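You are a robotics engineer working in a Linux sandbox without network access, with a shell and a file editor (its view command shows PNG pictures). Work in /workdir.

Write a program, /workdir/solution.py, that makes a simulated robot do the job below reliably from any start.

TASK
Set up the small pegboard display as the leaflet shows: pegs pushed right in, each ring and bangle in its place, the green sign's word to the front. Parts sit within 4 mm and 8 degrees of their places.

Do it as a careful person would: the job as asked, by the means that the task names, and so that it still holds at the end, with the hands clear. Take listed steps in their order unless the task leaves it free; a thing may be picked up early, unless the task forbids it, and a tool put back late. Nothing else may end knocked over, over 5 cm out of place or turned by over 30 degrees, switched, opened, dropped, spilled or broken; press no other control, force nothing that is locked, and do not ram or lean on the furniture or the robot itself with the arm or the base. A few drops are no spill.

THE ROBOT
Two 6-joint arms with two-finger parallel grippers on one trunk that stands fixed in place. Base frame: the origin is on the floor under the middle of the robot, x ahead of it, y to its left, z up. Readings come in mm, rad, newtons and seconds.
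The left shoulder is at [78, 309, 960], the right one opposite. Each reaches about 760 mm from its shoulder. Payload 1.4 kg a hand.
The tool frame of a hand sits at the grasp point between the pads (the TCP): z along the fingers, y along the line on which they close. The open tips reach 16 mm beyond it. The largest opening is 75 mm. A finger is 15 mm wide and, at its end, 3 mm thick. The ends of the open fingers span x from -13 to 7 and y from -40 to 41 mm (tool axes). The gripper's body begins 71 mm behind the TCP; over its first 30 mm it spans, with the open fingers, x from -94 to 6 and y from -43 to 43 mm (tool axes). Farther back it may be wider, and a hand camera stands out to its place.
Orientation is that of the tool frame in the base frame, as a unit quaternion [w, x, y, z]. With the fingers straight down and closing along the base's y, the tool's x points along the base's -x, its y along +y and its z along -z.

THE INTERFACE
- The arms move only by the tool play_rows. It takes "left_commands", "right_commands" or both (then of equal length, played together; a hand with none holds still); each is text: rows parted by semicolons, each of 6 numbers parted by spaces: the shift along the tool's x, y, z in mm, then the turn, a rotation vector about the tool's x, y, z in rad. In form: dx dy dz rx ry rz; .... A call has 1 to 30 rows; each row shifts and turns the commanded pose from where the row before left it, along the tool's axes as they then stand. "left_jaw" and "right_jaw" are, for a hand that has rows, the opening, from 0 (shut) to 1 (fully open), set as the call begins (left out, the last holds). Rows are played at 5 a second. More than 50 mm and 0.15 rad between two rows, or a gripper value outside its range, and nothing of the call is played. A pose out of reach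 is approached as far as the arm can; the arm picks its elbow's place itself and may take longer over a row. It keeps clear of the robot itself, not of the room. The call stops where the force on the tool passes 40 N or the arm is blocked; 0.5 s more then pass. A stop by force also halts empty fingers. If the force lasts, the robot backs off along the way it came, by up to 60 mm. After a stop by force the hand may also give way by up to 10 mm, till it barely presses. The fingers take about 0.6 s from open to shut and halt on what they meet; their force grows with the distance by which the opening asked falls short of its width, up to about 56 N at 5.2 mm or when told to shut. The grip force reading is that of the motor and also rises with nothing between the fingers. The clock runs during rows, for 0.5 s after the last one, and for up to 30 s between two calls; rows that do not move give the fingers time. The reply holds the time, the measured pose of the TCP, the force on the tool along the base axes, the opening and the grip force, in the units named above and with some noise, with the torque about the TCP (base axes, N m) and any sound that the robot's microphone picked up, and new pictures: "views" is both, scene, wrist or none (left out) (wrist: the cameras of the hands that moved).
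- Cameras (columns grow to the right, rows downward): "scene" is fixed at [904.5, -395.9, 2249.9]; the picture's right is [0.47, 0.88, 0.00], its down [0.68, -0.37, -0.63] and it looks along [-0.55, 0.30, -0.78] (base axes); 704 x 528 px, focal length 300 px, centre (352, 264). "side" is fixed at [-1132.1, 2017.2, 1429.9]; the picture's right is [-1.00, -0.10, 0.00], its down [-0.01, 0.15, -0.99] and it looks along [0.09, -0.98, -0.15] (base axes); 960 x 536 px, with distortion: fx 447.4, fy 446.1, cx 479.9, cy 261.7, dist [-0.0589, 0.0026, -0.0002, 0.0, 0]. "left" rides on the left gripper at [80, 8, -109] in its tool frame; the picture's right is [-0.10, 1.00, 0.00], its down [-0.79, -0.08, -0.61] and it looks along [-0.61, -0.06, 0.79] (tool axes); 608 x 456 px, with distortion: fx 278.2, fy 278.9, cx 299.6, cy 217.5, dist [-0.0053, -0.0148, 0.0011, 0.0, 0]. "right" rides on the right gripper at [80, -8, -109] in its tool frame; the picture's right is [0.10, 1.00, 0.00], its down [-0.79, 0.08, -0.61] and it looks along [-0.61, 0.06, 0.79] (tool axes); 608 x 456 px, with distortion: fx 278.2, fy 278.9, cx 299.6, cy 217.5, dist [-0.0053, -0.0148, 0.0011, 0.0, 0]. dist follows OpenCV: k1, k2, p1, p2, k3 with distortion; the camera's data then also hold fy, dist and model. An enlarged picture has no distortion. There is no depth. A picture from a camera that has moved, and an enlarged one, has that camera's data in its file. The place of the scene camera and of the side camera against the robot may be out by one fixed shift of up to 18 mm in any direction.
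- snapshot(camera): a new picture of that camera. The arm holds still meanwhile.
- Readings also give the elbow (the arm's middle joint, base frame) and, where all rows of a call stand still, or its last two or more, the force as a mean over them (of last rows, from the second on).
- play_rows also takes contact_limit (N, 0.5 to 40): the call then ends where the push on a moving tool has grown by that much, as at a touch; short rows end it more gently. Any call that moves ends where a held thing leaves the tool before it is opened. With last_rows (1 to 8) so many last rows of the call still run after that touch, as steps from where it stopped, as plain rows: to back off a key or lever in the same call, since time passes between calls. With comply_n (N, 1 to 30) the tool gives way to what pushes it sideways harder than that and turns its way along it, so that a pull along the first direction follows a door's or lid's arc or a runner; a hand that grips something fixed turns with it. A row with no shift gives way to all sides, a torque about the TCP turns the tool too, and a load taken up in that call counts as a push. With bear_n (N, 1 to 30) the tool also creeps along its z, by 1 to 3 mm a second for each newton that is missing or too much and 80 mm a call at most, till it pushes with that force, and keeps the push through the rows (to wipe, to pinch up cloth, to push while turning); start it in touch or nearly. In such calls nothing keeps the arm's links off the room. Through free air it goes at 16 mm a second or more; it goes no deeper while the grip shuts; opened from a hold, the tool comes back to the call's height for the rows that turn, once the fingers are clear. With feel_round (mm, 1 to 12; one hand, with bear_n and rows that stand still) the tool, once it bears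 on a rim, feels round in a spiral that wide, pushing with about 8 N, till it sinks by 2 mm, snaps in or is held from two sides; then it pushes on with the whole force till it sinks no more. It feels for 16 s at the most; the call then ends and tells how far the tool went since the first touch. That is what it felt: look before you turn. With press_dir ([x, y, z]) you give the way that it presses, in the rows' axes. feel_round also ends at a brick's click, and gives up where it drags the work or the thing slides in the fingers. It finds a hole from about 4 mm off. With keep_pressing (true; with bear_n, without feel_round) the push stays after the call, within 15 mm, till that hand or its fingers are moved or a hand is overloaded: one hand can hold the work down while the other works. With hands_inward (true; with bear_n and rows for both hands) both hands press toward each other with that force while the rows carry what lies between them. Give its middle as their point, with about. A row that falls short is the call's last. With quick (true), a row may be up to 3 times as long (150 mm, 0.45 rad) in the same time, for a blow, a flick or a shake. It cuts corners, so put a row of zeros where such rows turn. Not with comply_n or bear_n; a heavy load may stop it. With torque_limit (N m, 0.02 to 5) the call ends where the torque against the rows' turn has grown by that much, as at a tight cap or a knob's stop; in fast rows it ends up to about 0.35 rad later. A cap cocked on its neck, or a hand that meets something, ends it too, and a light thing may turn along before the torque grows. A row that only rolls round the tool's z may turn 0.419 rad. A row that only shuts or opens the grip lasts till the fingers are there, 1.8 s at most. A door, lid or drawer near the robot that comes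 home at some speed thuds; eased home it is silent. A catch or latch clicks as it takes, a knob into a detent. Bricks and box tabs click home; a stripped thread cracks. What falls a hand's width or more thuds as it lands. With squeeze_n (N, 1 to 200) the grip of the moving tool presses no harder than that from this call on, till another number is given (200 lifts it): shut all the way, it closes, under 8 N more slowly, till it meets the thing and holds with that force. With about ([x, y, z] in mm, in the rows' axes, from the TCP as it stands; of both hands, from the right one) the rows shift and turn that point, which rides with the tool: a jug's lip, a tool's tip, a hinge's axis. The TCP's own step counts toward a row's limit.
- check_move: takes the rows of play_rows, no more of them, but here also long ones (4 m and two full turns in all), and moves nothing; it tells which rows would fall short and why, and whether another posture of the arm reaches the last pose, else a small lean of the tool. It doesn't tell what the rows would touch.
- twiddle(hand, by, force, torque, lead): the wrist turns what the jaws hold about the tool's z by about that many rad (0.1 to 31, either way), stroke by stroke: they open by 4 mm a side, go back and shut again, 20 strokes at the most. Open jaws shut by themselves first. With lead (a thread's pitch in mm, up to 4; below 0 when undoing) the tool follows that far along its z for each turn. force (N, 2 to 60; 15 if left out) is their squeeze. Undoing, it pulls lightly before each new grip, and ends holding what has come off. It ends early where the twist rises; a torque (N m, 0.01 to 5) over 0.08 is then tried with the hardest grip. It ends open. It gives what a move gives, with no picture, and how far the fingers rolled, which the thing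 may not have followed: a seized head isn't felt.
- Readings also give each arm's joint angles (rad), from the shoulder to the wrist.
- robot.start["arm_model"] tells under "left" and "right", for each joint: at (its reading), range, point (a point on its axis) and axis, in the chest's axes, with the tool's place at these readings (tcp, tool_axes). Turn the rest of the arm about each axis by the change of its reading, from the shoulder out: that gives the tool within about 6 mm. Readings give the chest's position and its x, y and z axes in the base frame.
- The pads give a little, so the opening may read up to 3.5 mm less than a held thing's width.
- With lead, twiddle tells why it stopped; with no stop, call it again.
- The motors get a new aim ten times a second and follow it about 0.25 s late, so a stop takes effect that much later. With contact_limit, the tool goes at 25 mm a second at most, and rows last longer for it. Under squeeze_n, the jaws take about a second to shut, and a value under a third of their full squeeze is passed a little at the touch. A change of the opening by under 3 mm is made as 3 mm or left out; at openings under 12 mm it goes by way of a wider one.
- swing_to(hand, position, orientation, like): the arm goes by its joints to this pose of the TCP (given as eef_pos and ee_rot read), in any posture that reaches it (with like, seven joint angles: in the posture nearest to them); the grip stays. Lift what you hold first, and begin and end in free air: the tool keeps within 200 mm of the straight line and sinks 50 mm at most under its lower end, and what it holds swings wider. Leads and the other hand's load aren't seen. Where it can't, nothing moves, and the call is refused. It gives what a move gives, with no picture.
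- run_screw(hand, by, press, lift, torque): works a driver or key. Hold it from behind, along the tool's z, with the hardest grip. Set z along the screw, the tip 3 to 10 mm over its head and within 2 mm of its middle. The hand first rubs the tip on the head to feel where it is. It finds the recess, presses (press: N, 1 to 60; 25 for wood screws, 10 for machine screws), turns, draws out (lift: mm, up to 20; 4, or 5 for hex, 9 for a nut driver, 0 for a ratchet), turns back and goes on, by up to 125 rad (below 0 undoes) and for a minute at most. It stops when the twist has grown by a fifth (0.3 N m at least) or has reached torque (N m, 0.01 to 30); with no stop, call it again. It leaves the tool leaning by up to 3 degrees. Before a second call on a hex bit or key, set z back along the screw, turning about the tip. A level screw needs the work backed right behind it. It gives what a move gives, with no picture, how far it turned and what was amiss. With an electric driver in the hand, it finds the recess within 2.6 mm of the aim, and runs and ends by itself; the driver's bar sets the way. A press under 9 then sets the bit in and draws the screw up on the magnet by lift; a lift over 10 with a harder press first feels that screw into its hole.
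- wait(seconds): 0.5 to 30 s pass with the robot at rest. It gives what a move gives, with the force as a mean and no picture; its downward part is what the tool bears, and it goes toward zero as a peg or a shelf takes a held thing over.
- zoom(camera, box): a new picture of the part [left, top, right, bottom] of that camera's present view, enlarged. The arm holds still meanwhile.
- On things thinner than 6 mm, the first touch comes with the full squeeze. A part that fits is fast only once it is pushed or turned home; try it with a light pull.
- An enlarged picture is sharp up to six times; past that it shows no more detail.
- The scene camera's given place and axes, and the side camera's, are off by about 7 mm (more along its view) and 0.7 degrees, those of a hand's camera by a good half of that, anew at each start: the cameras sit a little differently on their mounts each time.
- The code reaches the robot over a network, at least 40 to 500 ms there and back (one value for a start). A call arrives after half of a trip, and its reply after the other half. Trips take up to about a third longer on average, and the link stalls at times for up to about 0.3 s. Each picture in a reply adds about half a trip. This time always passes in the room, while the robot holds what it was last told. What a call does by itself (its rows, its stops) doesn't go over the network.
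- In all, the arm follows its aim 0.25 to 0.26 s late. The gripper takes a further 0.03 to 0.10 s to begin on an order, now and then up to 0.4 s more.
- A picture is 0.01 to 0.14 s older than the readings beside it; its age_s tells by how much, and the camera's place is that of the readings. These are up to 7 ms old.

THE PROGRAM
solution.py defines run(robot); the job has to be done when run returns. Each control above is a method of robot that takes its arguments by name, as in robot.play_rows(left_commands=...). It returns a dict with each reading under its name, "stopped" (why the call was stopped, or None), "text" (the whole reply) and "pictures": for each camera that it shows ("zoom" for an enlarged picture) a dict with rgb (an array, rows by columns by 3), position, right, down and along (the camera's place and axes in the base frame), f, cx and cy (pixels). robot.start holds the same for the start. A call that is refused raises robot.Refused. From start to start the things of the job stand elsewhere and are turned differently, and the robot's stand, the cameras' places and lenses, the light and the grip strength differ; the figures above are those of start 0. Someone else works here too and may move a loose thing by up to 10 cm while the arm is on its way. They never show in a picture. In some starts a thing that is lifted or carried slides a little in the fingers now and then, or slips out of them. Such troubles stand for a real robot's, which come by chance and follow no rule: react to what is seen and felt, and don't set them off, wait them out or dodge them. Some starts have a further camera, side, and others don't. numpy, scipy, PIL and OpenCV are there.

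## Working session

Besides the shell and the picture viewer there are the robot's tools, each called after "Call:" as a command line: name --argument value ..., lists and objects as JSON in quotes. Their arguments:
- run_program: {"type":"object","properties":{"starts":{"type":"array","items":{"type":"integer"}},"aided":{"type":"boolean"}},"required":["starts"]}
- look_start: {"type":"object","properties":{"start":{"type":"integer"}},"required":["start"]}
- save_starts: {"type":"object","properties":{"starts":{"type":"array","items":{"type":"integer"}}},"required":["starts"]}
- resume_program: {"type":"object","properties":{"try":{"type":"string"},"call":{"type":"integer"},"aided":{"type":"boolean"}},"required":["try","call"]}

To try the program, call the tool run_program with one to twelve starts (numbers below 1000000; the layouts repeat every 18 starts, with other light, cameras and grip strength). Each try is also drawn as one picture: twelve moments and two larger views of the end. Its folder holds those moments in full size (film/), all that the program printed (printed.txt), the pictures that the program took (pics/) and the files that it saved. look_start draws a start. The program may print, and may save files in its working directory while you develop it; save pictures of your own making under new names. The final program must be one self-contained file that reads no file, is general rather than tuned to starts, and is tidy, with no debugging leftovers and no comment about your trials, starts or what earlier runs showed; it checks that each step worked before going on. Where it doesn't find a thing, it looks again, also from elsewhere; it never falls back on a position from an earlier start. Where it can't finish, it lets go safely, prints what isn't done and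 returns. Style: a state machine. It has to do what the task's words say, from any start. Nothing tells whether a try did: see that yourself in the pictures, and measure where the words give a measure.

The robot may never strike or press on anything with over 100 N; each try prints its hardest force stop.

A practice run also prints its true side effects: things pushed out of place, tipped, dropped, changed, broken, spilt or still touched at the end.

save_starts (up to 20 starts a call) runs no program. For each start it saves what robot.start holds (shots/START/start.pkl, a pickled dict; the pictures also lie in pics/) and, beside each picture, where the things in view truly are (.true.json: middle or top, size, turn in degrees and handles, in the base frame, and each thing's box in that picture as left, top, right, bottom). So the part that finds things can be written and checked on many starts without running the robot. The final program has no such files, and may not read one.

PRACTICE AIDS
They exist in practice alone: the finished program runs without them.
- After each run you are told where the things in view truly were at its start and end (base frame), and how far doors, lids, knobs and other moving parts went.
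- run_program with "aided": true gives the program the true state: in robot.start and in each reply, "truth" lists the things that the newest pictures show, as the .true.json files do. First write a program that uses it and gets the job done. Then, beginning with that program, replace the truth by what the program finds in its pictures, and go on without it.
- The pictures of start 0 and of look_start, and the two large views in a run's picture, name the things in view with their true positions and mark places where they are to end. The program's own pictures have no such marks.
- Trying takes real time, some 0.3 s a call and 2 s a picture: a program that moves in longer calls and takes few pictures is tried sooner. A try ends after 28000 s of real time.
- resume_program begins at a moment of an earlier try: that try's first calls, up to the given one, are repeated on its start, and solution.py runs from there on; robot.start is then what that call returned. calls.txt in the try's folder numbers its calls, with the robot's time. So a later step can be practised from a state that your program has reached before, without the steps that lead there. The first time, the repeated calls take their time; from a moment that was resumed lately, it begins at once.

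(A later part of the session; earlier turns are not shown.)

```bash
cd /workdir; cat dev/core.py
```

```text
import cv2
import numpy as np
from scipy.optimize import least_squares
from scipy.spatial.transform import Rotation

TABLE = 740.0
UP = np.array([0.0, 0.0, 1.0])
CORNERS = np.array([(x, y, z) for x in (-1, 1) for y in (-1, 1) for z in (-1, 1)], float)


# ---------------------------------------------------------------- geometry

def pose(R=None, p=None):
    T = np.eye(4)
    if R is not None:
        T[:3, :3] = R
    if p is not None:
        T[:3, 3] = p
    return T


def shift(x=0.0, y=0.0, z=0.0):
    return pose(p=[x, y, z])


def rot(vector):
    return cv2.Rodrigues(np.asarray(vector, float))[0]


def log(R):
    return Rotation.from_matrix(R).as_rotvec()


def turn(axis, degrees):
    return pose(rot(np.eye(3)["xyz".index(axis)] * np.radians(degrees)))


def inv(T):
    return np.linalg.inv(T)


def apply(T, points):
    return np.asarray(points, float) @ T[:3, :3].T + T[:3, 3]


def moved(T, by):
    """The pose T shifted along the base axes."""
    return pose(p=by) @ T


def unit(v):
    return v / np.maximum(np.linalg.norm(v, axis=-1, keepdims=True), 1e-9)


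def wrap(angle):
    return (angle + np.pi) % (2 * np.pi) - np.pi


def yaw_of(T):
    return np.degrees(np.arctan2(T[1, 0], T[0, 0]))


def angle_between(a, b):
    return np.degrees(np.arccos(np.clip(unit(a) @ unit(b), -1, 1)))


def hand(heading, pitch, roll=0.0):
    """Tool orientation: fingers leaning by pitch from straight down toward the heading."""
    return turn("z", heading) @ turn("y", 180 - pitch) @ turn("z", roll)


def between(A, B, step=4.0, angle=0.03):
    """Poses on the straight way from A (left out) to B."""
    w, d = log(A[:3, :3].T @ B[:3, :3]), B[:3, 3] - A[:3, 3]
    n = max(1, int(np.ceil(max(np.linalg.norm(d) / step, np.linalg.norm(w) / angle))))
    return [pose(A[:3, :3] @ rot(w * k / n), A[:3, 3] + d * k / n) for k in range(1, n + 1)]


# ---------------------------------------------------------------- kinematics

JOINTS = [0, 1, 3, 4, 5, 6]
LOW = np.array([-2.5, -1.535, 0.30, -1.535, 0.035, -2.059])
HIGH = np.array([2.5, 2.059, 3.054, 1.535, 3.106, 2.059])
SHOULDER, UPPER, FOREARM, CRANK, WRIST, REACH, OFFSET = 20.0, 264.0, 252.2, 0.2402, 74.0, 166.4, 44.0


def chain(base, q):
    """Joint points, joint axes and tool pose for joint angles q (..., 6) of an arm with this base pose."""
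    q = np.asarray(q, float)
    c, s = np.cos(q[..., :1]), np.sin(q[..., :1])
    out, side = np.concatenate([c, s, 0 * c], -1), np.concatenate([-s, c, 0 * c], -1)

    def lean(a):
        return out * np.sin(a)[..., None] + UP * np.cos(a)[..., None]

    a = q[..., 1] + q[..., 2] + q[..., 3]
    shoulder = SHOULDER * out
    elbow = shoulder + UPPER * lean(q[..., 1])
    knuckle = elbow + FOREARM * lean(q[..., 1] + q[..., 2] - CRANK)
    z1, x1 = lean(a), lean(a + np.pi / 2)
    wrist = knuckle + WRIST * z1
    c, s = np.sin(q[..., 4:5]), -np.cos(q[..., 4:5])
    y1, z = side * c + z1 * s, z1 * c - side * s
    c, s = np.cos(q[..., 5:]), np.sin(q[..., 5:])
    x, y = x1 * c + y1 * s, y1 * c - x1 * s
    T = np.zeros(q.shape[:-1] + (4, 4))
    T[..., :3, :] = np.stack([x, y, z, wrist + REACH * z + OFFSET * x], -1)
    T[..., 3, 3] = 1
    points = np.stack([0 * out, shoulder, elbow, knuckle, wrist, wrist], -2)
    return apply(base, points), np.stack([UP + 0 * out, side, side, side, x1, z], -2) @ base[:3, :3].T, base @ T


def forward(base, q):
    return chain(base, q)[2]


def jacobian(base, q, point=None):
    points, axes, T = chain(base, q)
    point = T[:3, 3] if point is None else point
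    return np.vstack([np.cross(axes, point - points).T, axes.T])


def inverse(base, T):
    """Joint angles for tool poses T (..., 4, 4); out of reach they break the elbow's limit."""
    T = inv(base) @ T
    x, z = T[..., :3, 0], T[..., :3, 2]
    w = T[..., :3, 3] - REACH * z - OFFSET * x
    q0 = np.arctan2(w[..., 1], w[..., 0])
    out = np.stack([np.cos(q0), np.sin(q0), 0 * q0], -1)
    side = np.cross(UP, out)
    b = np.arcsin(np.clip(-(z * side).sum(-1), -1, 1))
    a = np.arctan2((z * out).sum(-1), z[..., 2])
    z1 = out * np.sin(a)[..., None] + UP * np.cos(a)[..., None]
    y1 = side * np.cos(b)[..., None] + z1 * np.sin(b)[..., None]
    q5 = np.arctan2((x * y1).sum(-1), (x * np.cross(side, z1)).sum(-1))
    k = w - WRIST * z1
    r, h = (k * out).sum(-1) - SHOULDER, k[..., 2]
    bend = np.arccos(np.clip((r * r + h * h - UPPER ** 2 - FOREARM ** 2) / (2 * UPPER * FOREARM), -1, 1))
    q1 = np.arctan2(r, h) - np.arctan2(FOREARM * np.sin(bend), UPPER + FOREARM * np.cos(bend))
    return np.stack([q0, q1, bend + CRANK, wrap(a - q1 - bend - CRANK), b + np.pi / 2, q5], -1)


def slack(q):
    """Distance in rad from the nearest joint limit; the stretched elbow counts as one."""
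    return np.minimum(q - LOW - [0, 0, 0.15, 0, 0.1, 0], HIGH - q - [0, 0, 0, 0, 0.1, 0]).min(-1)


def gravity(base, q):
    """Torque (N m) of the arm's own weight on each joint."""
    points, axes, T = chain(base, q)
    tool = T[..., :3, 3] - 30 * T[..., :3, 0] - 100 * T[..., :3, 2]
    middles = [(points[..., i, :] + points[..., i + 1, :]) / 2 for i in range(1, 5)] + [tool]
    torque = np.zeros(np.shape(q))
    for last, (mass, middle) in enumerate(zip((1.2, 1.0, 0.45, 0.4, 0.7), middles), 1):
        arm = np.cross(middle[..., None, :] - points, -9.81e-3 * mass * UP)
        torque += (arm * axes).sum(-1) * (np.arange(6) <= last)
    return torque


# ---------------------------------------------------------------- collision model

FIN = np.array([(-3, 12, 4), (2, 12, 4), (-8, 3, 5), (1, 3, 5), (-14, -9, 6), (0, -9, 6), (-22, -22, 7),
                (-2, -22, 7), (-32, -37, 9), (-3, -37, 9), (-50, -53, 11), (-27, -55, 11), (-5, -55, 11),
                (-82, -67, 12), (-62, -65, 12)], float)
PALM = np.array([(x, y, -82, 13) for x in (-82, -58, -32, -7) for y in (-31, 0, 31)]
                + [(-44, 0, -115, 32), (-44, 0, -150, 32), (-44, 0, -180, 32), (-82, 0, -102, 15),
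                   (20, 0, -105, 13), (55, 0, -115, 13), (96, 0, -126, 24)], float)


def hand_balls(gap):
    """Spheres (x, y, z, radius) in the tool frame that stand for the gripper and its camera."""
    fins = [np.c_[FIN[:, 0], s * (gap / 2 + FIN[:, 2] * 0.9 - 2), FIN[:, 1:]] for s in (-1, 1)]
    return np.vstack(fins + [PALM])


def arm_balls(base, q, balls):
    """Centres (..., n, 3) and radii of the arm's spheres together with the tool's spheres."""
    points, axes, T = chain(base, q)
    shoulder, elbow, knuckle, wrist = (points[..., i, :] for i in (1, 2, 3, 4))
    links = ([shoulder + (elbow - shoulder) * t for t in (0.1, 0.4, 0.7, 1.0)]
             + [elbow + (knuckle - elbow) * t for t in (0.25, 0.5, 0.75, 1.0)]
             + [wrist - 62 * axes[..., 4, :], (wrist + knuckle) / 2 - 45 * axes[..., 4, :]])
    tool = np.einsum("...ij,nj->...ni", T[..., :3, :3], balls[:, :3]) + T[..., None, :3, 3]
    return np.concatenate([np.stack(links, -2), tool], -2), np.r_[[45] * 4, [40] * 4, 42, 30, balls[:, 3]]


class Box:
    """A solid box, given by the pose of its middle and its half size."""

    def __init__(self, T, half):
        self.pose, self.half = T, np.array(half, float)
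        span = np.abs(T[:3, :3]) @ self.half
        self.low, self.high = T[:3, 3] - span, T[:3, 3] + span

    def beyond(self, local):
        return np.abs(local) - self.half

    def distance(self, points):
        d = self.beyond((points - self.pose[:3, 3]) @ self.pose[:3, :3])
        return np.linalg.norm(np.maximum(d, 0), axis=-1) + np.minimum(d.max(-1), 0)

    def balls(self, radius):
        """Spheres that fill the solid."""
        radius = min(radius, max(self.half))
        ticks = [np.linspace(-1, 1, int(np.ceil(max(h - radius, 0) * 1.6 / radius)) + 1) * max(h - radius, 0)
                 for h in self.half]
        grid = apply(self.pose, np.stack(np.meshgrid(*ticks), -1).reshape(-1, 3))
        return np.c_[grid, np.full(len(grid), radius)][self.distance(grid) < 0]

    def crossing(self, eye, points):
        """Where the lines from the eye (0) to the points (1) enter and leave the box."""
        start = apply(inv(self.pose), eye)
        way = apply(inv(self.pose), points) - start
        way = np.where(np.abs(way) < 1e-9, 1e-9, way)
        a, b = (-self.half - start) / way, (self.half - start) / way
        return np.maximum(np.minimum(a, b).max(1), 0), np.minimum(np.maximum(a, b).min(1), 0.995)

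    def hides(self, eye, points):
        """Which points have the solid between them and the eye."""
        return np.less(*self.crossing(eye, points))


class Can(Box):
    """A cylinder about z, which may have a bore."""
    bore = -np.inf

    def bored(self, radius):
        self.bore = radius
        return self

    def beyond(self, local):
        r = np.hypot(local[..., 0], local[..., 1])
        return np.stack([np.maximum(r - self.half[0], self.bore - r), np.abs(local[..., 2]) - self.half[2]], -1)

    def hides(self, eye, points):
        hit = super().hides(eye, points)
        if hit.any():
            along = np.linspace(*self.crossing(eye, points[hit]), 24)[..., None]
            hit[hit] = (self.distance(eye + along * (points[hit] - eye)) < 0).any(0)
        return hit


def distances(centres, radii, solids):
    """Least distance of spheres (..., n) from each of the solids (..., k); far ones count as 30 mm away."""
    flat = centres.reshape(-1, len(radii), 3)
    low, high = flat.min(0) - radii[:, None] - 30, flat.max(0) + radii[:, None] + 30
    found = np.full(centres.shape[:-2] + (len(solids),), 30.0)
    for k, solid in enumerate(solids):
        near = np.all((solid.high > low) & (solid.low < high), 1)
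        if near.any():
            found[..., k] = (solid.distance(centres[..., near, :]) - radii[near]).min(-1)
    return found


def least_distance(centres, radii, solids):
    return distances(centres, radii, solids).min(-1, initial=30.0)


TRUNK = [Box(shift(0, 0, 830), (162, 520, 28)), Box(shift(-60, 0, 1200), (55, 70, 330)),
         Box(shift(60, 300, 900), (50, 50, 65)), Box(shift(60, -300, 900), (50, 50, 65))]


# ---------------------------------------------------------------- one arm

class Trouble(Exception):
    """A step could not be done as planned."""


BAND = np.array([3.0, 12.5, 6.0, 11.0, 7.5, 5.5]) / 1000
STIFFNESS = np.array([80.0, 80.0, 80.0, 10.0, 10.0, 10.0])
SWEEP = np.array([1.0, 1.0, 1.0, 0.7, 0.5, 0.3])


class Arm:
    """One arm. Poses given to it and taken from it are true ones: readings plus the calibrated errors."""

    def __init__(self, robot, name):
        self.robot, self.name = robot, name
        self.sign = 1 if name == "left" else -1
        self.base = self.stand = shift(60.0, 300.0 * self.sign, round(robot.start["chest position"][2]))
        self.offset, self.play, self.flex = np.zeros(6), np.zeros(6), np.zeros(6)
        self.bias, self.way = np.zeros(6), np.zeros(6)
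        self.other, self.read, self.grey = None, None, np.zeros(3)
        self.load, self.forces, self.routes, self.synchronous = np.zeros((0, 4)), {}, 0, True
        self.update(robot.start)
        self.command = forward(self.stand, self.read)
        picture = robot.start["pictures"][name]
        self.mount = inv(self.command) @ camera_pose(picture)

    def update(self, reply):
        q = np.array(reply[self.name + "_joint angles"])[JOINTS]
        if self.name == "left":
            q = q * [-1, 1, 1, 1, -1, -1] + [0, 0, 0, 0, np.pi, 0]
        w, x, y, z = reply[self.name + "_ee_rot"]
        T = forward(self.stand, q)
        miss = np.r_[reply[self.name + "_eef_pos"] - T[:3, 3],
                     log(Rotation.from_quat([x, y, z, w]).as_matrix() @ T[:3, :3].T)]
        weight = np.array([10, 10, 10, 1500, 1500, 1500.0])
        rows = np.vstack([jacobian(self.stand, q) * weight[:, None], np.eye(6) * 2500])
        q = q + np.linalg.lstsq(rows, np.r_[miss * weight, np.zeros(6)], rcond=None)[0]
        if self.read is not None:
            self.way = np.clip(self.way + (q - self.read) / 0.003, -1, 1)
        self.read = q
        self.gap = reply[self.name + "_finger_gap"]
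        self.force = np.array(reply.get(self.name + "_mean force", reply[self.name + "_force"]))

    def effort(self, q):
        """Joint torques (N m) for the forces that the tool is to exert: (point of the tool, force) by name."""
        points, axes, T = chain(self.base, q)
        torque = np.zeros(np.shape(q))
        for point, force in self.forces.values():
            torque += (np.cross((T[..., :3, :3] @ point + T[..., :3, 3])[..., None, :] - points, force) * axes).sum(-1)
        return torque / 1000

    def strain(self, q, way, effort=None):
        """The side of its backlash that each joint lies on, and the torque on it."""
        torque = gravity(self.base, q) - (self.effort(q) if effort is None else effort)
        return np.clip(torque / [0.1, 0.1, 0.1, 0.03, 0.03, 0.03] - way, -1, 1), torque

    def error(self, q, way, effort=None):
        side, torque = self.strain(q, way, effort)
        return self.offset + self.play * side + self.flex * torque

    def aim(self, read):
        """The command under which the joints stay at these readings."""
        return read + self.bias + self.effort(read) / STIFFNESS

    @property
    def lag(self):
        """How far the command lies beyond what holds the joints where they are."""
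        return inverse(self.stand, self.command) - self.aim(self.read)

    @property
    def q(self):
        return self.read + self.error(self.read, self.way)

    @property
    def pose(self):
        return forward(self.base, self.q)

    def to_read(self, q, way=0.0):
        return q - self.error(q, way)

    def solve(self, T):
        return inverse(self.base, T)

    def room(self, q):
        """How far true joint angles q are from the limits, which hold for the readings."""
        return slack(self.to_read(q))

    def clearances(self, q, solids, gap=None, load=None):
        """Distances (mm) of the arm and what it holds from the table, the trunk, its own shoulder and each solid."""
        balls = hand_balls(self.gap if gap is None else gap)
        centres, radii = arm_balls(self.base, q, np.vstack([balls, self.load if load is None else load]))
        table, others = (centres[..., 2] - radii).min(-1) - TABLE + 3, distances(centres, radii, solids)
        centres, radii = arm_balls(self.stand, self.to_read(q), balls)
        own = np.linalg.norm(centres[..., 10:, None, :] - centres[..., None, :2, :], axis=-1) - radii[10:, None] - radii[:2]
        robot = [table, least_distance(centres[..., 4:, :], radii[4:] + 14 * (radii[4:] > 35), TRUNK), own.min((-1, -2))]
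        return np.concatenate([np.stack(robot, -1), others], -1)

    def clearance(self, q, solids, gap=None, load=None):
        return self.clearances(q, solids, gap, load).min(-1)

    def apart(self, q, gap=None, load=None, other=None):
        """Least distance from the other arm."""
        load = self.load if load is None else load
        mine, r = arm_balls(self.base, q, np.vstack([hand_balls(self.gap if gap is None else gap), load]))
        o = self.other
        theirs, s = arm_balls(o.base, o.q if other is None else other, np.vstack([hand_balls(o.gap), o.load]))
        square = (mine ** 2).sum(-1)[..., None] + (theirs ** 2).sum(-1) - 2 * mine @ theirs.T
        return (np.sqrt(np.maximum(square, 0)) - r[:, None] - s).min((-1, -2))

    def route(self, goal, solids, margin=18.0, upright=None):
        """A free way through joint space to the goal, as a list of corners."""
        start = self.q

        def free(q):
            return np.c_[self.clearances(q, solids), self.apart(q) - 15]

        ends = np.array([start, goal])
        near = free(ends) - 2
        if upright is not None:
            least_upright = min(0.9, (forward(self.base, ends)[:, 2, :3] @ upright).min() - 0.05)

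        def advance(a, b):
            """The farthest free point on the straight way from a to b."""
            line = np.linspace(a, b, int(np.abs(b - a).max() / 0.025) + 2)
            for first in range(1, len(line), 24):
                q = line[first:first + 24]
                need = np.minimum(margin, (near + 60 * np.abs(q[:, None] - ends).max(-1, keepdims=True)).min(1))
                barred = np.any(free(q) < need, 1)
                if upright is not None:
                    barred |= forward(self.base, q)[:, 2, :3] @ upright < least_upright
                if barred.any():
                    return line[max(first + barred.argmax() - 3, 0)]
            return b

        def grow(tree, aim):
            way = min(tree, key=lambda w: np.linalg.norm((w[-1] - aim) * SWEEP))
            tree.append(way + [advance(way[-1], aim)])
            return tree[-1]

        def shortened(way):
            """Leaves out the corners that are not needed."""
            if len(way) < 3:
                return way
            k = next(k for k in range(len(way) - 1, 0, -1) if k == 1 or advance(way[0], way[k]) is way[k])
            return way[:1] + shortened(way[k:])

        if advance(start, goal) is goal:
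            return [goal]
        random = np.random.default_rng(self.routes)
        trees, self.routes = [[[start]], [[goal]]], self.routes + 1
        for spread in np.geomspace(0.15, 1.0, 24):
            vias = start + (goal - start) * random.uniform(0, 1, (60, 1)) + random.normal(0, spread, (60, 6))
            shifted = np.tile(forward(self.base, ends), (30, 1, 1))
            shifted[:, :3, 3] += random.normal((-50, 0, 120), 150, (60, 3)) * (spread + 0.15)
            vias = random.permutation(np.vstack([vias, self.solve(shifted)]))
            vias = vias[(self.room(vias) > 0.05) & (free(vias).min(1) > margin + 2)]
            for k, via in enumerate(vias[:30]):
                out = grow(trees[k % 2], via)
                back = grow(trees[1 - k % 2], out[-1])
                if back[-1] is out[-1]:
                    way = (out + back[-2::-1])[::1 - 2 * (k % 2)]
                    halves = [q for a, b in zip(way, way[1:]) for q in (a, (a + b) / 2)]
                    return shortened(halves + [goal])[1:]
            margin = max(margin - 0.5, 10.0)
        raise Trouble("no free way for the %s arm" % self.name)

    def rows(self, commands):
        """Text rows that take the commanded pose through the given commanded joint angles."""
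        text, self.played = [], [self.command]
        for T in forward(self.stand, np.clip(commands, LOW + 0.004, HIGH - 0.004)):
            step = inv(self.command) @ T
            row = np.r_[step[:3, 3].round(3), log(step[:3, :3]).round(6)]
            self.command = self.command @ pose(rot(row[3:]), row[:3])
            self.played.append(self.command)
            text.append(" ".join("%.6f" % v for v in row))
        return "; ".join(text)

    def spaced(self, commands, step, start=None):
        """Commanded joint angles, evenly spaced so that no row is longer than the step."""
        path = [inverse(self.stand, self.command) if start is None else start]
        for q in commands:
            path += list(np.linspace(path[-1], q, int(np.abs(q - path[-1]).max() / 0.01) + 2)[1:])
        path = np.array(path)
        T = forward(self.stand, path)
        travel = np.linalg.norm(np.diff(T[:, :3, 3], axis=0), axis=1) / step
        swing = np.linalg.norm(np.diff(T[:, :3, :3], axis=0), axis=(1, 2)) / np.sqrt(2) / 0.12
        length = np.r_[0, np.cumsum(np.maximum(np.maximum(travel, swing), np.abs(np.diff(path, axis=0)).max(1) / 0.15))]
        n = max(1, int(np.ceil(length[-1])))
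        ticks = np.arange(1, n + 1, dtype=float)
        if n > 2:
            ticks = np.r_[0.4, ticks[:-1], n - 0.5, n - 0.15, n]
        return np.stack([np.interp(ticks * length[-1] / n, length, path[:, j]) for j in range(6)], -1)

    def primed(self, commands, step):
        """Like spaced, but the first command, which takes up the slack of the joints, gets rows of its own."""
        return np.vstack([self.spaced(commands[:1], 20.0), self.spaced(commands, step, commands[0])])

    def send(self, commands, **options):
        """Plays commanded joint angles; tells whether all of them ran."""
        if "jaw" in options:
            options[self.name + "_jaw"] = float(np.clip(options.pop("jaw") / 75.0, 0, 1))
        for first in range(0, len(commands), 30):
            options[self.name + "_commands"] = self.rows(commands[first:first + 30])
            try:
                reply = self.robot.play_rows(**options)
            except self.robot.Refused as refusal:
                self.command = self.played[0]
                raise Trouble("the %s arm refuses: %s" % (self.name, refusal))
            if not self.take(reply):
                return False
        return True

    def take(self, reply):
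        self.update(reply)
        self.other.update(reply)
        self.reply = reply
        if reply["stopped"] or "reach" in reply["text"]:
            self.command, self.synchronous = forward(self.stand, self.read), False
            return False
        return True

    def synchronise(self):
        """After a stop the robot's commanded pose is known only roughly; this sets it to the one that is noted."""
        x, y, z, w = Rotation.from_matrix(self.command[:3, :3]).as_quat()
        try:
            reply = self.robot.swing_to(hand=self.name, position=self.command[:3, 3].tolist(), orientation=[w, x, y, z],
                                        like=self.reply[self.name + "_joint angles"])
        except self.robot.Refused:
            return
        self.synchronous = self.take(reply)

    def lead(self, path):
        """Commands for the start and the end of each step of a path: each joint is led in the way that it goes."""
        way, last, commands = self.way.copy(), self.q, []
        for q in path:
            way = np.clip(way + (q - last) / 0.003, -1, 1)
            commands += [self.aim(self.to_read(end, way)) + BAND * way for end in (last, q)]
            last = q
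        return commands, way

    def follow(self, path, step=35.0, learn=0.5, **options):
        """Moves through true joint angles; tells whether it got to the end without a stop."""
        dense = [self.q]
        for q in path:
            dense += list(np.linspace(dense[-1], q, int(np.abs(q - dense[-1]).max() / 0.03) + 2)[1:])
        commands, way = self.lead(dense[1:])
        before = self.read
        if not self.send(self.primed(commands, step), **options):
            return False
        sure = (np.abs(way) == 1) & (np.abs(self.read - before) > 0.01)
        self.bias += np.where(sure, learn * (self.lag - BAND * way), 0)
        self.way = np.where(sure, way, self.way)
        return True

    def line(self, goal, step=20.0, **options):
        """Moves the tool straight to a pose."""
        path = self.solve(np.array(between(self.pose, goal, 8.0, 0.05)))
        if self.room(path).min() < min(-0.02, self.room(self.q) - 0.02):
            raise Trouble("the %s arm does not reach" % self.name)
        return self.follow(path, step, **options)

    def go(self, goal, solids, step=40.0, **options):
        """Moves by a free way to a pose or to true joint angles."""
        goal = self.solve(goal) if np.ndim(goal) == 2 else np.asarray(goal, float)
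        if self.room(goal) < -0.02:
            raise Trouble("the %s arm does not reach" % self.name)
        self.escape(solids)
        if not self.follow(self.route(goal, solids, **options), step) or self.short_of(forward(self.base, goal)):
            raise Trouble("the %s arm was held up on its way" % self.name)
        if not self.synchronous and self.clearance(self.q, solids) > 15:
            self.synchronise()

    def short_of(self, goal):
        return np.linalg.norm(self.pose[:3, 3] - goal[:3, 3]) > 28

    def escape(self, solids):
        """Steps straight away from what the arm is touching or nearly touching."""
        for _ in range(4):
            T = self.pose
            ways = unit(np.array([UP, -T[:3, 2], UP - T[:3, 2], (-1, 0, 0), (-1, 0, 1), (0, 1, 1), (0, -1, 1), (1, 0, 1)]))
            q = self.solve(np.array([[moved(T, d * way) for d in (0, 5, 10, 16)] for way in ways]))
            free = np.minimum(self.clearance(q, solids), 12) - 100 * (self.room(q) < min(0, self.room(self.q)) - 0.01)
            k = int(free.sum(1).argmax())
            if free[k, 0] > 3 or free[k, -1] < free[k, 0] + 2 or not self.line(moved(T, 16 * ways[k]), 8.0):
                return

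    def rest(self, rows=0, **options):
        """Takes the lead off all joints, so that friction holds the arm where it is, and waits for some rows."""
        return self.send(list(self.spaced([self.aim(self.read)], 10.0)) + [self.aim(self.read)] * rows, **options)

    def settle(self, goal, point=(0, 0, 0), tolerance=0.7, lever=40.0, weights=None, tries=14):
        """Nudges single joints until a point of the tool is where the goal pose has it."""
        scale = np.diag([1, 1, 1, lever, lever, lever])
        if weights is not None:
            scale[:3, :3] = weights
        extra, misses = np.full(6, -0.002), []
        for _ in range(tries):
            T = self.pose
            here = apply(T, point)
            miss = scale @ np.r_[apply(goal, point) - here, log(goal[:3, :3] @ T[:3, :3].T)]
            misses.append(np.linalg.norm(miss))
            if misses[-1] < tolerance or (len(misses) > 4 and min(misses[-4:]) > max(0.8 * misses[-5], 2.0)):
                break
            rows = scale @ jacobian(self.base, self.q, here)
            choices = []
            for mask in SUBSETS:
                step = np.zeros(6)
                step[mask] = np.linalg.lstsq(rows[:, mask], miss, rcond=None)[0]
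                noise = (0.0012 * np.linalg.norm(rows[:, mask])) ** 2
                choices.append((np.sum((miss - rows @ step) ** 2) + 0.5 * noise + 1e3 * step @ step, step))
            step = min(choices, key=lambda c: c[0])[1]
            way, before = np.sign(step), self.read
            backlash = self.error(before, np.where(way == 0, self.way, way)) - self.error(before, self.way)
            commands = [self.aim(before + part - backlash) + way * (BAND + extra) for part in (0, step)]
            if not self.send(self.primed(commands, 10.0)):
                return np.inf
            went = (self.read - before) * way
            short = np.abs(step - backlash) - went
            extra += np.where(way != 0, np.clip(np.where(went < 0.0005, 0.002, 0.5 * short), -0.002, 0.003), 0)
            self.bias += np.where((way != 0) & (went > 0.001), 0.25 * (self.lag - BAND * way), 0)
        else:
            T = self.pose
            miss = scale @ np.r_[apply(goal, point) - apply(T, point), log(goal[:3, :3] @ T[:3, :3].T)]
        return np.linalg.norm(miss)

    def grip(self, gap, squeeze=200, rows=5):
        """Sets the fingers while the arm stands still."""
        self.rest(rows, jaw=gap, squeeze_n=squeeze)


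SUBSETS = [np.array([bool(n >> j & 1) for j in range(6)]) for n in range(1, 64)]


def camera_pose(picture):
    axes = np.array([picture["right"], picture["down"], picture["along"]]).T
    return pose(Rotation.from_matrix(axes).as_matrix(), picture["position"])
```

```bash
cd /workdir; cat dev/plan.py | head -340
```

```text
from find import *
from collections import Counter
#BEGIN


# ---------------------------------------------------------------- the things on the bench

SEAT = shift(8.25, 0, 106.5)
PEG_HOLES = [(3, 0), (3, 2), (2, 4), (0, 0), (0, 2), (0, 4)]
BANGLE_HOLES = {"orange": (0, 0), "teal": (0, 2), "pink": (0, 4), "purple": (2, 4)}
LYING = turn("y", 90)
SHELF_PLACE = shift(-35.5, 45, -44)
RECESSES = [shift(0, y, 28.5) for y in (36, -36)]
RING_PLACE = shift(z=10.0)
SIGN_PLACE = shift(z=125.8)


def peg_place(hole):
    return pose(p=HOLES[hole]) @ shift(x=-30.5) @ LYING


def bangle_place(colour):
    return pose(p=HOLES[BANGLE_HOLES[colour]]) @ shift(-35.5, 0, -25) @ LYING


class Thing:
    """A part of the kit. It rides on its carrier, which is an arm or another thing, or lies on the bench."""

    def __init__(self, kind, T):
        self.kind, self.carrier, self.local = kind, None, T
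        self.shape, self.colour = KINDS[kind][:2]
        self.family = "bangle" if self.shape is BANGLE else kind
        self.grip, self.seen, self.tried = None, 0, Counter()

    @property
    def pose(self):
        return self.local if self.carrier is None else self.carrier.pose @ self.local

    @property
    def holder(self):
        return self.carrier if isinstance(self.carrier, Arm) else None

    def put(self, T, carrier=None):
        self.carrier, self.local = carrier, T if carrier is None else inv(carrier.pose) @ T

    def solids(self, T=None):
        T = self.pose if T is None else T
        slices = {"peg": [(0, 7.2, 39), (-35, 9, 4)], "cone": [(-14, 14, 10), (5, 11.6, 9), (19, 6.5, 5)]}
        if self.kind in slices:
            return [Can(T @ shift(z=z), (r, r, h)) for z, r, h in slices[self.kind]]
        return [(Can if isinstance(self.shape, Turned) else Box)(T, self.shape.half)]

    def screens(self):
        """Solids that follow the thing's outline closely."""
        if self.kind == "cone":
            return [Can(self.pose @ shift(z=z), (r, r, 8)) for z, r in ((-16, 13.5), (0, 8.7), (16, 5.5))]
        if self.kind == "peg":
            return self.solids()
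        if isinstance(self.shape, Turned):
            return [Can(self.pose, self.shape.half).bored(self.shape.bore)]
        return [Box(self.pose, self.shape.half - 1)]

    def balls(self, T=None):
        T = self.pose if T is None else T
        return Box(T, self.shape.half).balls(max(self.shape.half.min(), self.shape.half.max() / 7, 9.0))

    def likes(self, step=15):
        """Turns that leave the thing as it is."""
        if isinstance(self.shape, Turned):
            return np.array([turn("z", a) for a in range(0, 360, step)])
        return np.array([FLAT, turn("z", 180)] if self.kind in ("board", "shelf") else [FLAT])


class Clutter:
    """Unknown things beside the mat: a flat-topped mound, steep-sided or sloping, over a mask of the bench."""
    ORIGIN = np.array([100.0, -700.0])
    GRID = ground(100, 1100, -700, 700, 4.0, TABLE)

    def __init__(self, mask, height, slope):
        inside, outside = (cv2.distanceTransform(np.uint8(m), cv2.DIST_L2, 5) * 4 for m in (mask, ~mask))
        self.away, self.top, self.slope = np.minimum(outside, 1e3) - inside, TABLE + height, np.radians(slope)
        self.low, self.high = np.array([0, -2e3, 0]), np.array([2e3, 2e3, self.top])

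    def distance(self, points):
        cell = np.clip(((points[..., :2] - self.ORIGIN) / 4).round().astype(int), 0, np.array(self.away.shape) - 1)
        side = self.away[cell[..., 0], cell[..., 1]] * np.sin(self.slope) + (points[..., 2] - TABLE) * np.cos(self.slope)
        return np.maximum(side, points[..., 2] - self.top)


class Bench:
    """What is known of the work place. The things are listed in the order in which they are mounted."""

    def __init__(self, things, views):
        self.things = things
        self.foot, self.board, self.shelf, self.sign = (self.all(k)[0] for k in ("foot", "board", "shelf", "sign"))
        self.put_in_order()
        B = self.board.pose
        self.rack = Box(moved(turn("z", yaw_of(B)), [*apply(B, [0, 0, -100])[:2], TABLE + 20]), (44, 63, 21))
        self.cradle = self.cradle_under([peg.pose for peg in self.all("peg")])
        mat = votes(matted, Clutter.GRID, views, self.screens()) > 0.3
        for solid in self.solids(clutter=False):
            mat |= solid.distance(Clutter.GRID + 8 * UP) < (22 if solid.half.max() > 60 else 12)
        rest = cv2.morphologyEx(np.uint8(~mat), cv2.MORPH_OPEN, np.ones((4, 4), np.uint8)) > 0
        behind = Clutter.GRID[..., 0] > self.foot.pose[0, 3] + 70
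        self.clutter = [Clutter(rest, 28, 90), Clutter(rest & behind, 230, 65)]

    def put_in_order(self):
        """The pegs nearest the display go first, before the upper ones hang over them; each cone gets the nearer ring."""
        pegs = sorted(self.all("peg"), key=lambda peg: -peg.pose[:2, 3] @ (1, 0.35))
        cones, rings = sorted(self.all("cone"), key=lambda cone: -cone.pose[1, 3]), self.all("ring")
        rings = min(rings, rings[::-1], key=lambda r: sum(np.sum((a.pose - b.pose)[:3, 3] ** 2) for a, b in zip(r, cones)))
        self.things = [self.foot, self.board, *pegs, self.shelf, rings[0], cones[0], rings[1], cones[1],
                       *self.all("bangle"), self.sign]

    @staticmethod
    def cradle_under(pegs):
        axis = unit(np.median([T[:3, 2] for T in pegs], 0) * [1, 1, 0])
        frame = turn("z", np.degrees(np.arctan2(axis[1], axis[0])))
        places = apply(inv(frame), [T[:3, 3] for T in pegs])
        middle = [np.median(places[:, 0]) - 4, (places[:, 1].min() + places[:, 1].max()) / 2, TABLE + 8]
        return Box(frame @ pose(p=middle), (22, max(np.ptp(places[:, 1]) / 2 + 24, 115), 8))

    def all(self, family):
        return [t for t in self.things if t.family == family]

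    def riders(self, thing):
        """The thing with all that rides on it."""
        return [thing] + [r for t in self.things if t.carrier is thing for r in self.riders(t)]

    def solids(self, *without, clutter=True):
        """All obstacles but for some things, their riders and what the hands hold."""
        skip = [r for t in list(without) + [t for t in self.things if t.holder] for r in self.riders(t)]
        found = [s for t in self.things if t not in skip for s in t.solids()]
        return found + [self.rack, self.cradle] + (self.clutter if clutter else [])

    def screens(self, *without, size=60):
        """The robot's platform and the things from some size on, which may hide something from a camera."""
        return TRUNK[:1] + [s for t in self.things if t not in without and t.shape.half.max() > size for s in t.screens()]


# ---------------------------------------------------------------- ways to hold the things

FINGER = np.array([(6, -71), (6, 16), (-7, 16), (-21, -10), (-40, -34), (-63, -52)], float)


def section(pitch, depth):
    """Of a leaning finger: the height over the TCP and the extent of its cut at a depth above its lowest point."""
    x, _, z = apply(hand(0, pitch), np.insert(FINGER, 1, 0, axis=1)).T
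    low = int(np.argmin(z))
    back = np.interp(z[low] + depth, z[low::-1], x[low::-1])
    front = np.interp(z[low] + depth, z[low:], x[low:])
    return z[low] + depth, max(back, x[low] - 16), front


class Grip:
    """A pose of the tool in a thing's frame, the opening to come with, the width to expect, and a cost."""

    def __init__(self, T, opening, width, cost=0.0, picks=True, places=True, squeeze=200):
        self.pose, self.opening, self.width, self.cost = T, opening, width, cost
        self.picks, self.places, self.squeeze = picks, places, squeeze


def pinch(point, heading, pitch, depth):
    """The tool pose whose pads are centred on a point and reach by the depth below it."""
    height, back, front = section(pitch, depth)
    return pose(p=point) @ turn("z", heading) @ shift(-(back + front) / 2, 0, -height) @ hand(0, pitch)


def slot_depth(pitch):
    """How deep a leaning finger goes into the foot's slot before it comes near the walls."""
    return max(d for d in np.arange(3, 10, 0.25) if np.ptp(section(pitch, d)[1:]) < 15.2)


GRIPS = {
    "foot": [Grip(pinch((8.25, y, 17), h, p, slot_depth(p)), 34, 19.3, 0.6 + abs(p - 30) / 60)
             for y in (-140.3, 140.3) for h in (0, 180) for p in (0, 15, 30, 45, 52)]
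    + [Grip(pinch((x, y, 11), h, p, 9), width + 12, width, abs(y) / 200 + abs(p - 30) / 60)
       for x, width in ((-31.8, 61.4), (40.1, 44.8)) for y in (0, -50, 50, -95, 95) for h in (-90, 90) for p in (15, 30, 45)],
    "board": [Grip(shift(0, y, 103.5) @ hand(-90, p), 50, 18, (y / 35) ** 2 + abs(p - 45) / 40)
              for y, p in [(y, p) for y in (0, 12, 24, 36) for p in (30, 40, 48, 55)] + [(24, 62), (36, 62), (46, 69)]],
    "sign": [Grip(pinch((0, y * np.sign(h), 10), h, p, 12), 48, 31.5, abs(y) / 60 + abs(p - 35) / 50)
             for y in (0, -22, -44) for h in (-90, 90) for p in (0, 20, 35, 45, 52)],
    "shelf": [Grip(pinch((0, y, 1), -90, p, 6.5), 64, 50, abs(y) / 100 + abs(p - 20) / 60, places=False)
              for y in (0, -45, 45) for p in (-15, 0, 20, 40)]
    + [Grip(shift(-8, 0, 0) @ hand(h, 90, r) @ shift(z=-8), 34, 17, abs(h) / 50, picks=False)
       for h in (0, -15, 15, -30, 30, -45, 45) for r in (-90, 90)]
    + [Grip(shift(-4, 63, 0) @ hand(h, 90, r) @ shift(z=-10), 34, 17, 1.0, picks=False)
       for h in (-75, -55, -35) for r in (-90, 90)],
    "peg": [Grip(inv(LYING) @ pinch((31.5, 0, 0), 0, p, 7), 22, 9.8, abs(p) / 25, places=False)
            for p in (-20, -10, 0, 10, 20, 30, 40)]
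    + [Grip(shift(z=-34.5) @ turn("y", a) @ shift(z=-8), 30, 18, abs(a + 22) / 50, picks=False) for a in (-10, -21, -32, -43, -54)],
    "cone": [Grip(pinch((0, 0, -14.5), 0, p, 4.5), 40, 28, abs(abs(p) - 36) / 100) for p in (-42, -39, -36, -30, -20, 15, 30, 44)]
    + [Grip(pinch((0, 0, z + 3), 0, p, 3), 34, 21 - 0.54 * z, 1.5 + z / 8, places=False, squeeze=20)
       for z, p in ((-6, 44), (-6, 50), (0, 40), (0, 47), (0, 54), (6, 44), (6, 51), (6, 58), (10, 61))],
    "ring": [Grip(pinch((0, 0, 0), 0, p, 3.2), 36, 22.7, abs(p - 25) / 40) for p in (-12, 0, 15, 25, 35, 45)],
    "bangle": [Grip(pinch((0, y, 0), 0, p, 5), 22, 6, abs(p - 15) / 50) for y in (-34, 34) for p in (-15, 0, 15, 30, 42)],
}
ABOVE = [(0, 0, 24), (0, 0, 58)]
BACK = [(30, 0, 0), (48, 0, 22)]


class Station:
    """Where a thing lies or is to go: its poses, and the shifts by which it leaves them, the nearest first.

    The empty hand leaves by the hovers: each goes back along the fingers, toward the robot, and up.
    A thing that is put in aslant also passes through a tilt."""

    def __init__(self, poses, way, hovers=ABOVE, costs=0.0, tilt=None):
        self.poses, self.way, self.hovers = np.reshape(poses, (-1, 4, 4)), np.array(way, float), hovers
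        self.costs, self.tilts = costs + np.zeros(len(self.poses)), [] if tilt is None else [tilt]

    def stops(self, tool):
        """All poses through which a tool passes, its pose at the station first."""
        return np.array([tool, *self.backed(tool)] + [T @ tool for T in [pose(p=d) for d in self.way] + self.tilts])

    def backed(self, tool):
        """Tool poses drawn back from the thing."""
        poses = np.array([tool] * len(self.hovers))
        for T, (back, near, up) in zip(poses, self.hovers):
            T[..., :3, 3] += [-near, 0, up] - back * T[..., :3, 2]
        return poses


def lying(thing, T=None):
    """The station from which a thing is picked up."""
    T = thing.pose if T is None else T
    if thing.kind == "peg":
        return Station(moved(turn("z", np.degrees(np.arctan2(T[1, 2], T[0, 2]))) @ LYING, T[:3, 3]), [20 * UP, 55 * UP])
    if thing.kind == "board":
        return Station(T @ thing.likes(), [42 * UP, 52 * UP], [(0, 0, 34), (0, 10, 50)])
    return Station(T @ thing.likes(), [20 * UP, 60 * UP])


def destination(thing, T, board):
    """The station of a thing's place T in a display whose board has the given pose."""
    front, up = -board[:3, 0], board[:3, 2]
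    if thing.kind == "board":
        tilt = T @ shift(z=-82) @ turn("x", -3) @ turn("y", -10) @ shift(z=117) @ inv(T)
        return Station(T, [38 * up, 50 * up + 25 * front], [(0, 0, 32), (10, 20, 42)], tilt=tilt)
    if thing.kind == "sign":
        tilt = T @ shift(z=-4) @ turn("y", -10) @ shift(z=22) @ inv(T)
        return Station(T, [20 * up, 28 * up + 20 * front], [(0, 0, 20), (10, 6, 30)], tilt=tilt)
    poses, costs = T @ thing.likes(5 if thing.holder else 15), 0.0
    if thing.kind == "ring":
        return Station(poses, [26 * UP, 45 * UP], [(0, 0, 24), (0, 0, 45)])
    if thing.family == "bangle":
        # A peg droops in its hole, and so does what hangs on it.
        poses = shift(*T[:3, 3] - UP) @ pose(rot(-0.05 * board[:3, 1])) @ shift(*-T[:3, 3]) @ poses
        poses = np.vstack([poses, poses @ turn("x", 180)])
    if thing.kind == "shelf":
        # A level hand is hard to come by, so the shelf may come down with its front edge a little higher.
        tilts, edge = np.array([0, 3, 6]), pose(board[:3, :3], T[:3, 3] - 25 * front)
        poses, costs = np.vstack([edge @ turn("y", a) @ inv(edge) @ poses for a in tilts]), np.repeat(tilts / 10, 2)
    way = {"peg": [(22, 0), (36, 14)], "shelf": [(0, 14), (14, 45)], "cone": [(0, 9), (32, 11)],
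           "bangle": [(0, 9), (52, 10)]}[thing.family]
    return Station(poses, [a * front + b * up for a, b in way], BACK, costs)


def source(bench, thing):
    """The station from which a thing is taken, and the grips for that."""
    if thing.carrier is None:
        return lying(thing), [g for g in GRIPS[thing.family] if g.picks and (g.places or len(bench.riders(thing)) == 1)]
    return destination(thing, thing.pose, bench.board.pose), [g for g in GRIPS[thing.family] if g.places]


def stretch(q):
    """Cost of a nearly straight elbow, with which small moves turn out badly."""
    return 5 * np.maximum(1.05 - q[..., 2], 0) + 1.2 * np.maximum(1.35 - q[..., 2], 0)


def rate(arm, grips, station, solids, ease=0.0):
    """Cost of each grip (rows) at each pose of a station (columns); infinite where it cannot be used.

    With an ease of 1 no margins are left."""
    tools = station.poses[None] @ np.array([g.pose for g in grips])[:, None]
    costs = np.full(tools.shape[:2], np.inf)
    index = np.argwhere(arm.room(arm.solve(tools)) > 0.03 * (1 - ease))
    if not len(index):
        return costs
    tools = tools[tuple(index.T)]
    stops = station.stops(tools)
    q = arm.solve(stops)
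    room = arm.room(q).min(0) + 0.035 * ease
    screens = TRUNK[:1] + [solid for solid in solids if type(solid) is Box and solid.half.max() > 115]
    blind = hidden((stops[1] @ arm.mount)[:, :3, 3], station.poses[index[:, 1], :3, 3] + [-15, 0, 8], screens)
    good = (room > 0.02) & (np.abs(q - q[0]).max((0, 2)) < 0.75)
    for opening in {g.opening for g in grips}:
        chosen = good & (np.array([g.opening for g in grips])[index[:, 0]] == opening)
        if chosen.any():
            free = arm.clearance(q[:, chosen], solids, opening, np.zeros((0, 4))) + 2.5 * ease
            tight = 2.5 / np.maximum(free[0] + 1.5, 0.1) + 4 / np.maximum(free[1:].min(0) + 1.5, 0.1)
            cost = 0.08 / room[chosen] + tight + 0.15 * np.abs(q[0, chosen, 5]) + stretch(q[0, chosen]) + blind[chosen]
            costs[tuple(index[chosen].T)] = np.where(free.min(0) > 0.5, cost, np.inf)
    return costs + station.costs + np.array([g.cost for g in grips])[:, None]


# ---------------------------------------------------------------- from hand to hand

def ball_gap(a, r, b, s):
    """Least distance between two sets of spheres (..., n, 3)."""
    square = (a ** 2).sum(-1)[..., None] + (b ** 2).sum(-1)[..., None, :] - 2 * a @ np.swapaxes(b, -1, -2)
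    return (np.sqrt(np.maximum(square, 0)) - r[:, None] - s).min((-1, -2))


def hands_gap(gap, other_gap, other):
    """Least distance between two hands with these openings; other is the second one's pose in the first one's frame."""
    a, b = hand_balls(gap), hand_balls(other_gap)
    return ball_gap(a[:, :3], a[:, 3], apply(other, b[:, :3]), b[:, 3])


def easy_postures(arm):
    """Joint angles with much room that have the tool over the middle of the bench."""
    q = np.random.default_rng(0).uniform(LOW + 0.25, HIGH - 0.25, (600000, 6)) * [0.6, 1, 1, 1, 1, 1]
    p = np.vstack([forward(arm.base, part)[:, :3, 3].copy() for part in np.split(q, 60)])
    q = q[np.all((p > [250, -170, 860]) & (p < [480, 170, 1080]), 1)]
    return q[arm.room(q) > 0.2]


def meeting(giver, first, second, thing, solids):
    """The best way for the other hand to take a thing by the second grip: cost, the giver's posture, the thing's like."""
    taker, best = giver.other, (np.inf, None, None)
    mine, theirs = hand_balls(first.opening), hand_balls(second.opening)
    postures = giver.postures
    tools = forward(giver.base, postures)
    for like in thing.likes()[::2 if thing.kind == "peg" else 1]:
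        rel = inv(first.pose) @ like @ second.pose
        moments = [(first.width, second.opening, rel @ shift(z=-d)) for d in (0, 12, 25, 55)]
        moments += [(first.opening, second.width, shift(z=d) @ rel) for d in (0, 12, 25, 55)]
        apart = min(hands_gap(*moment) for moment in moments)
        if apart < 2.5:
            continue
        stops = np.array([tools @ rel, tools @ rel @ shift(z=-55)])
        q = taker.solve(stops)
        room = np.minimum(taker.room(q).min(0), giver.room(giver.solve(tools @ shift(z=-55))))
        cost = 0.15 / np.maximum(room, 1e-3) + 8 / apart + (tools[:, 2, 3] - 860) / 300 + np.abs(tools[:, 0, 3] - 380) / 300
        order = np.argsort(cost)[:150]
        order = order[(room[order] > 0.1) & (cost[order] < best[0])]
        if not len(order):
            continue
        load = thing.balls(inv(first.pose))
```

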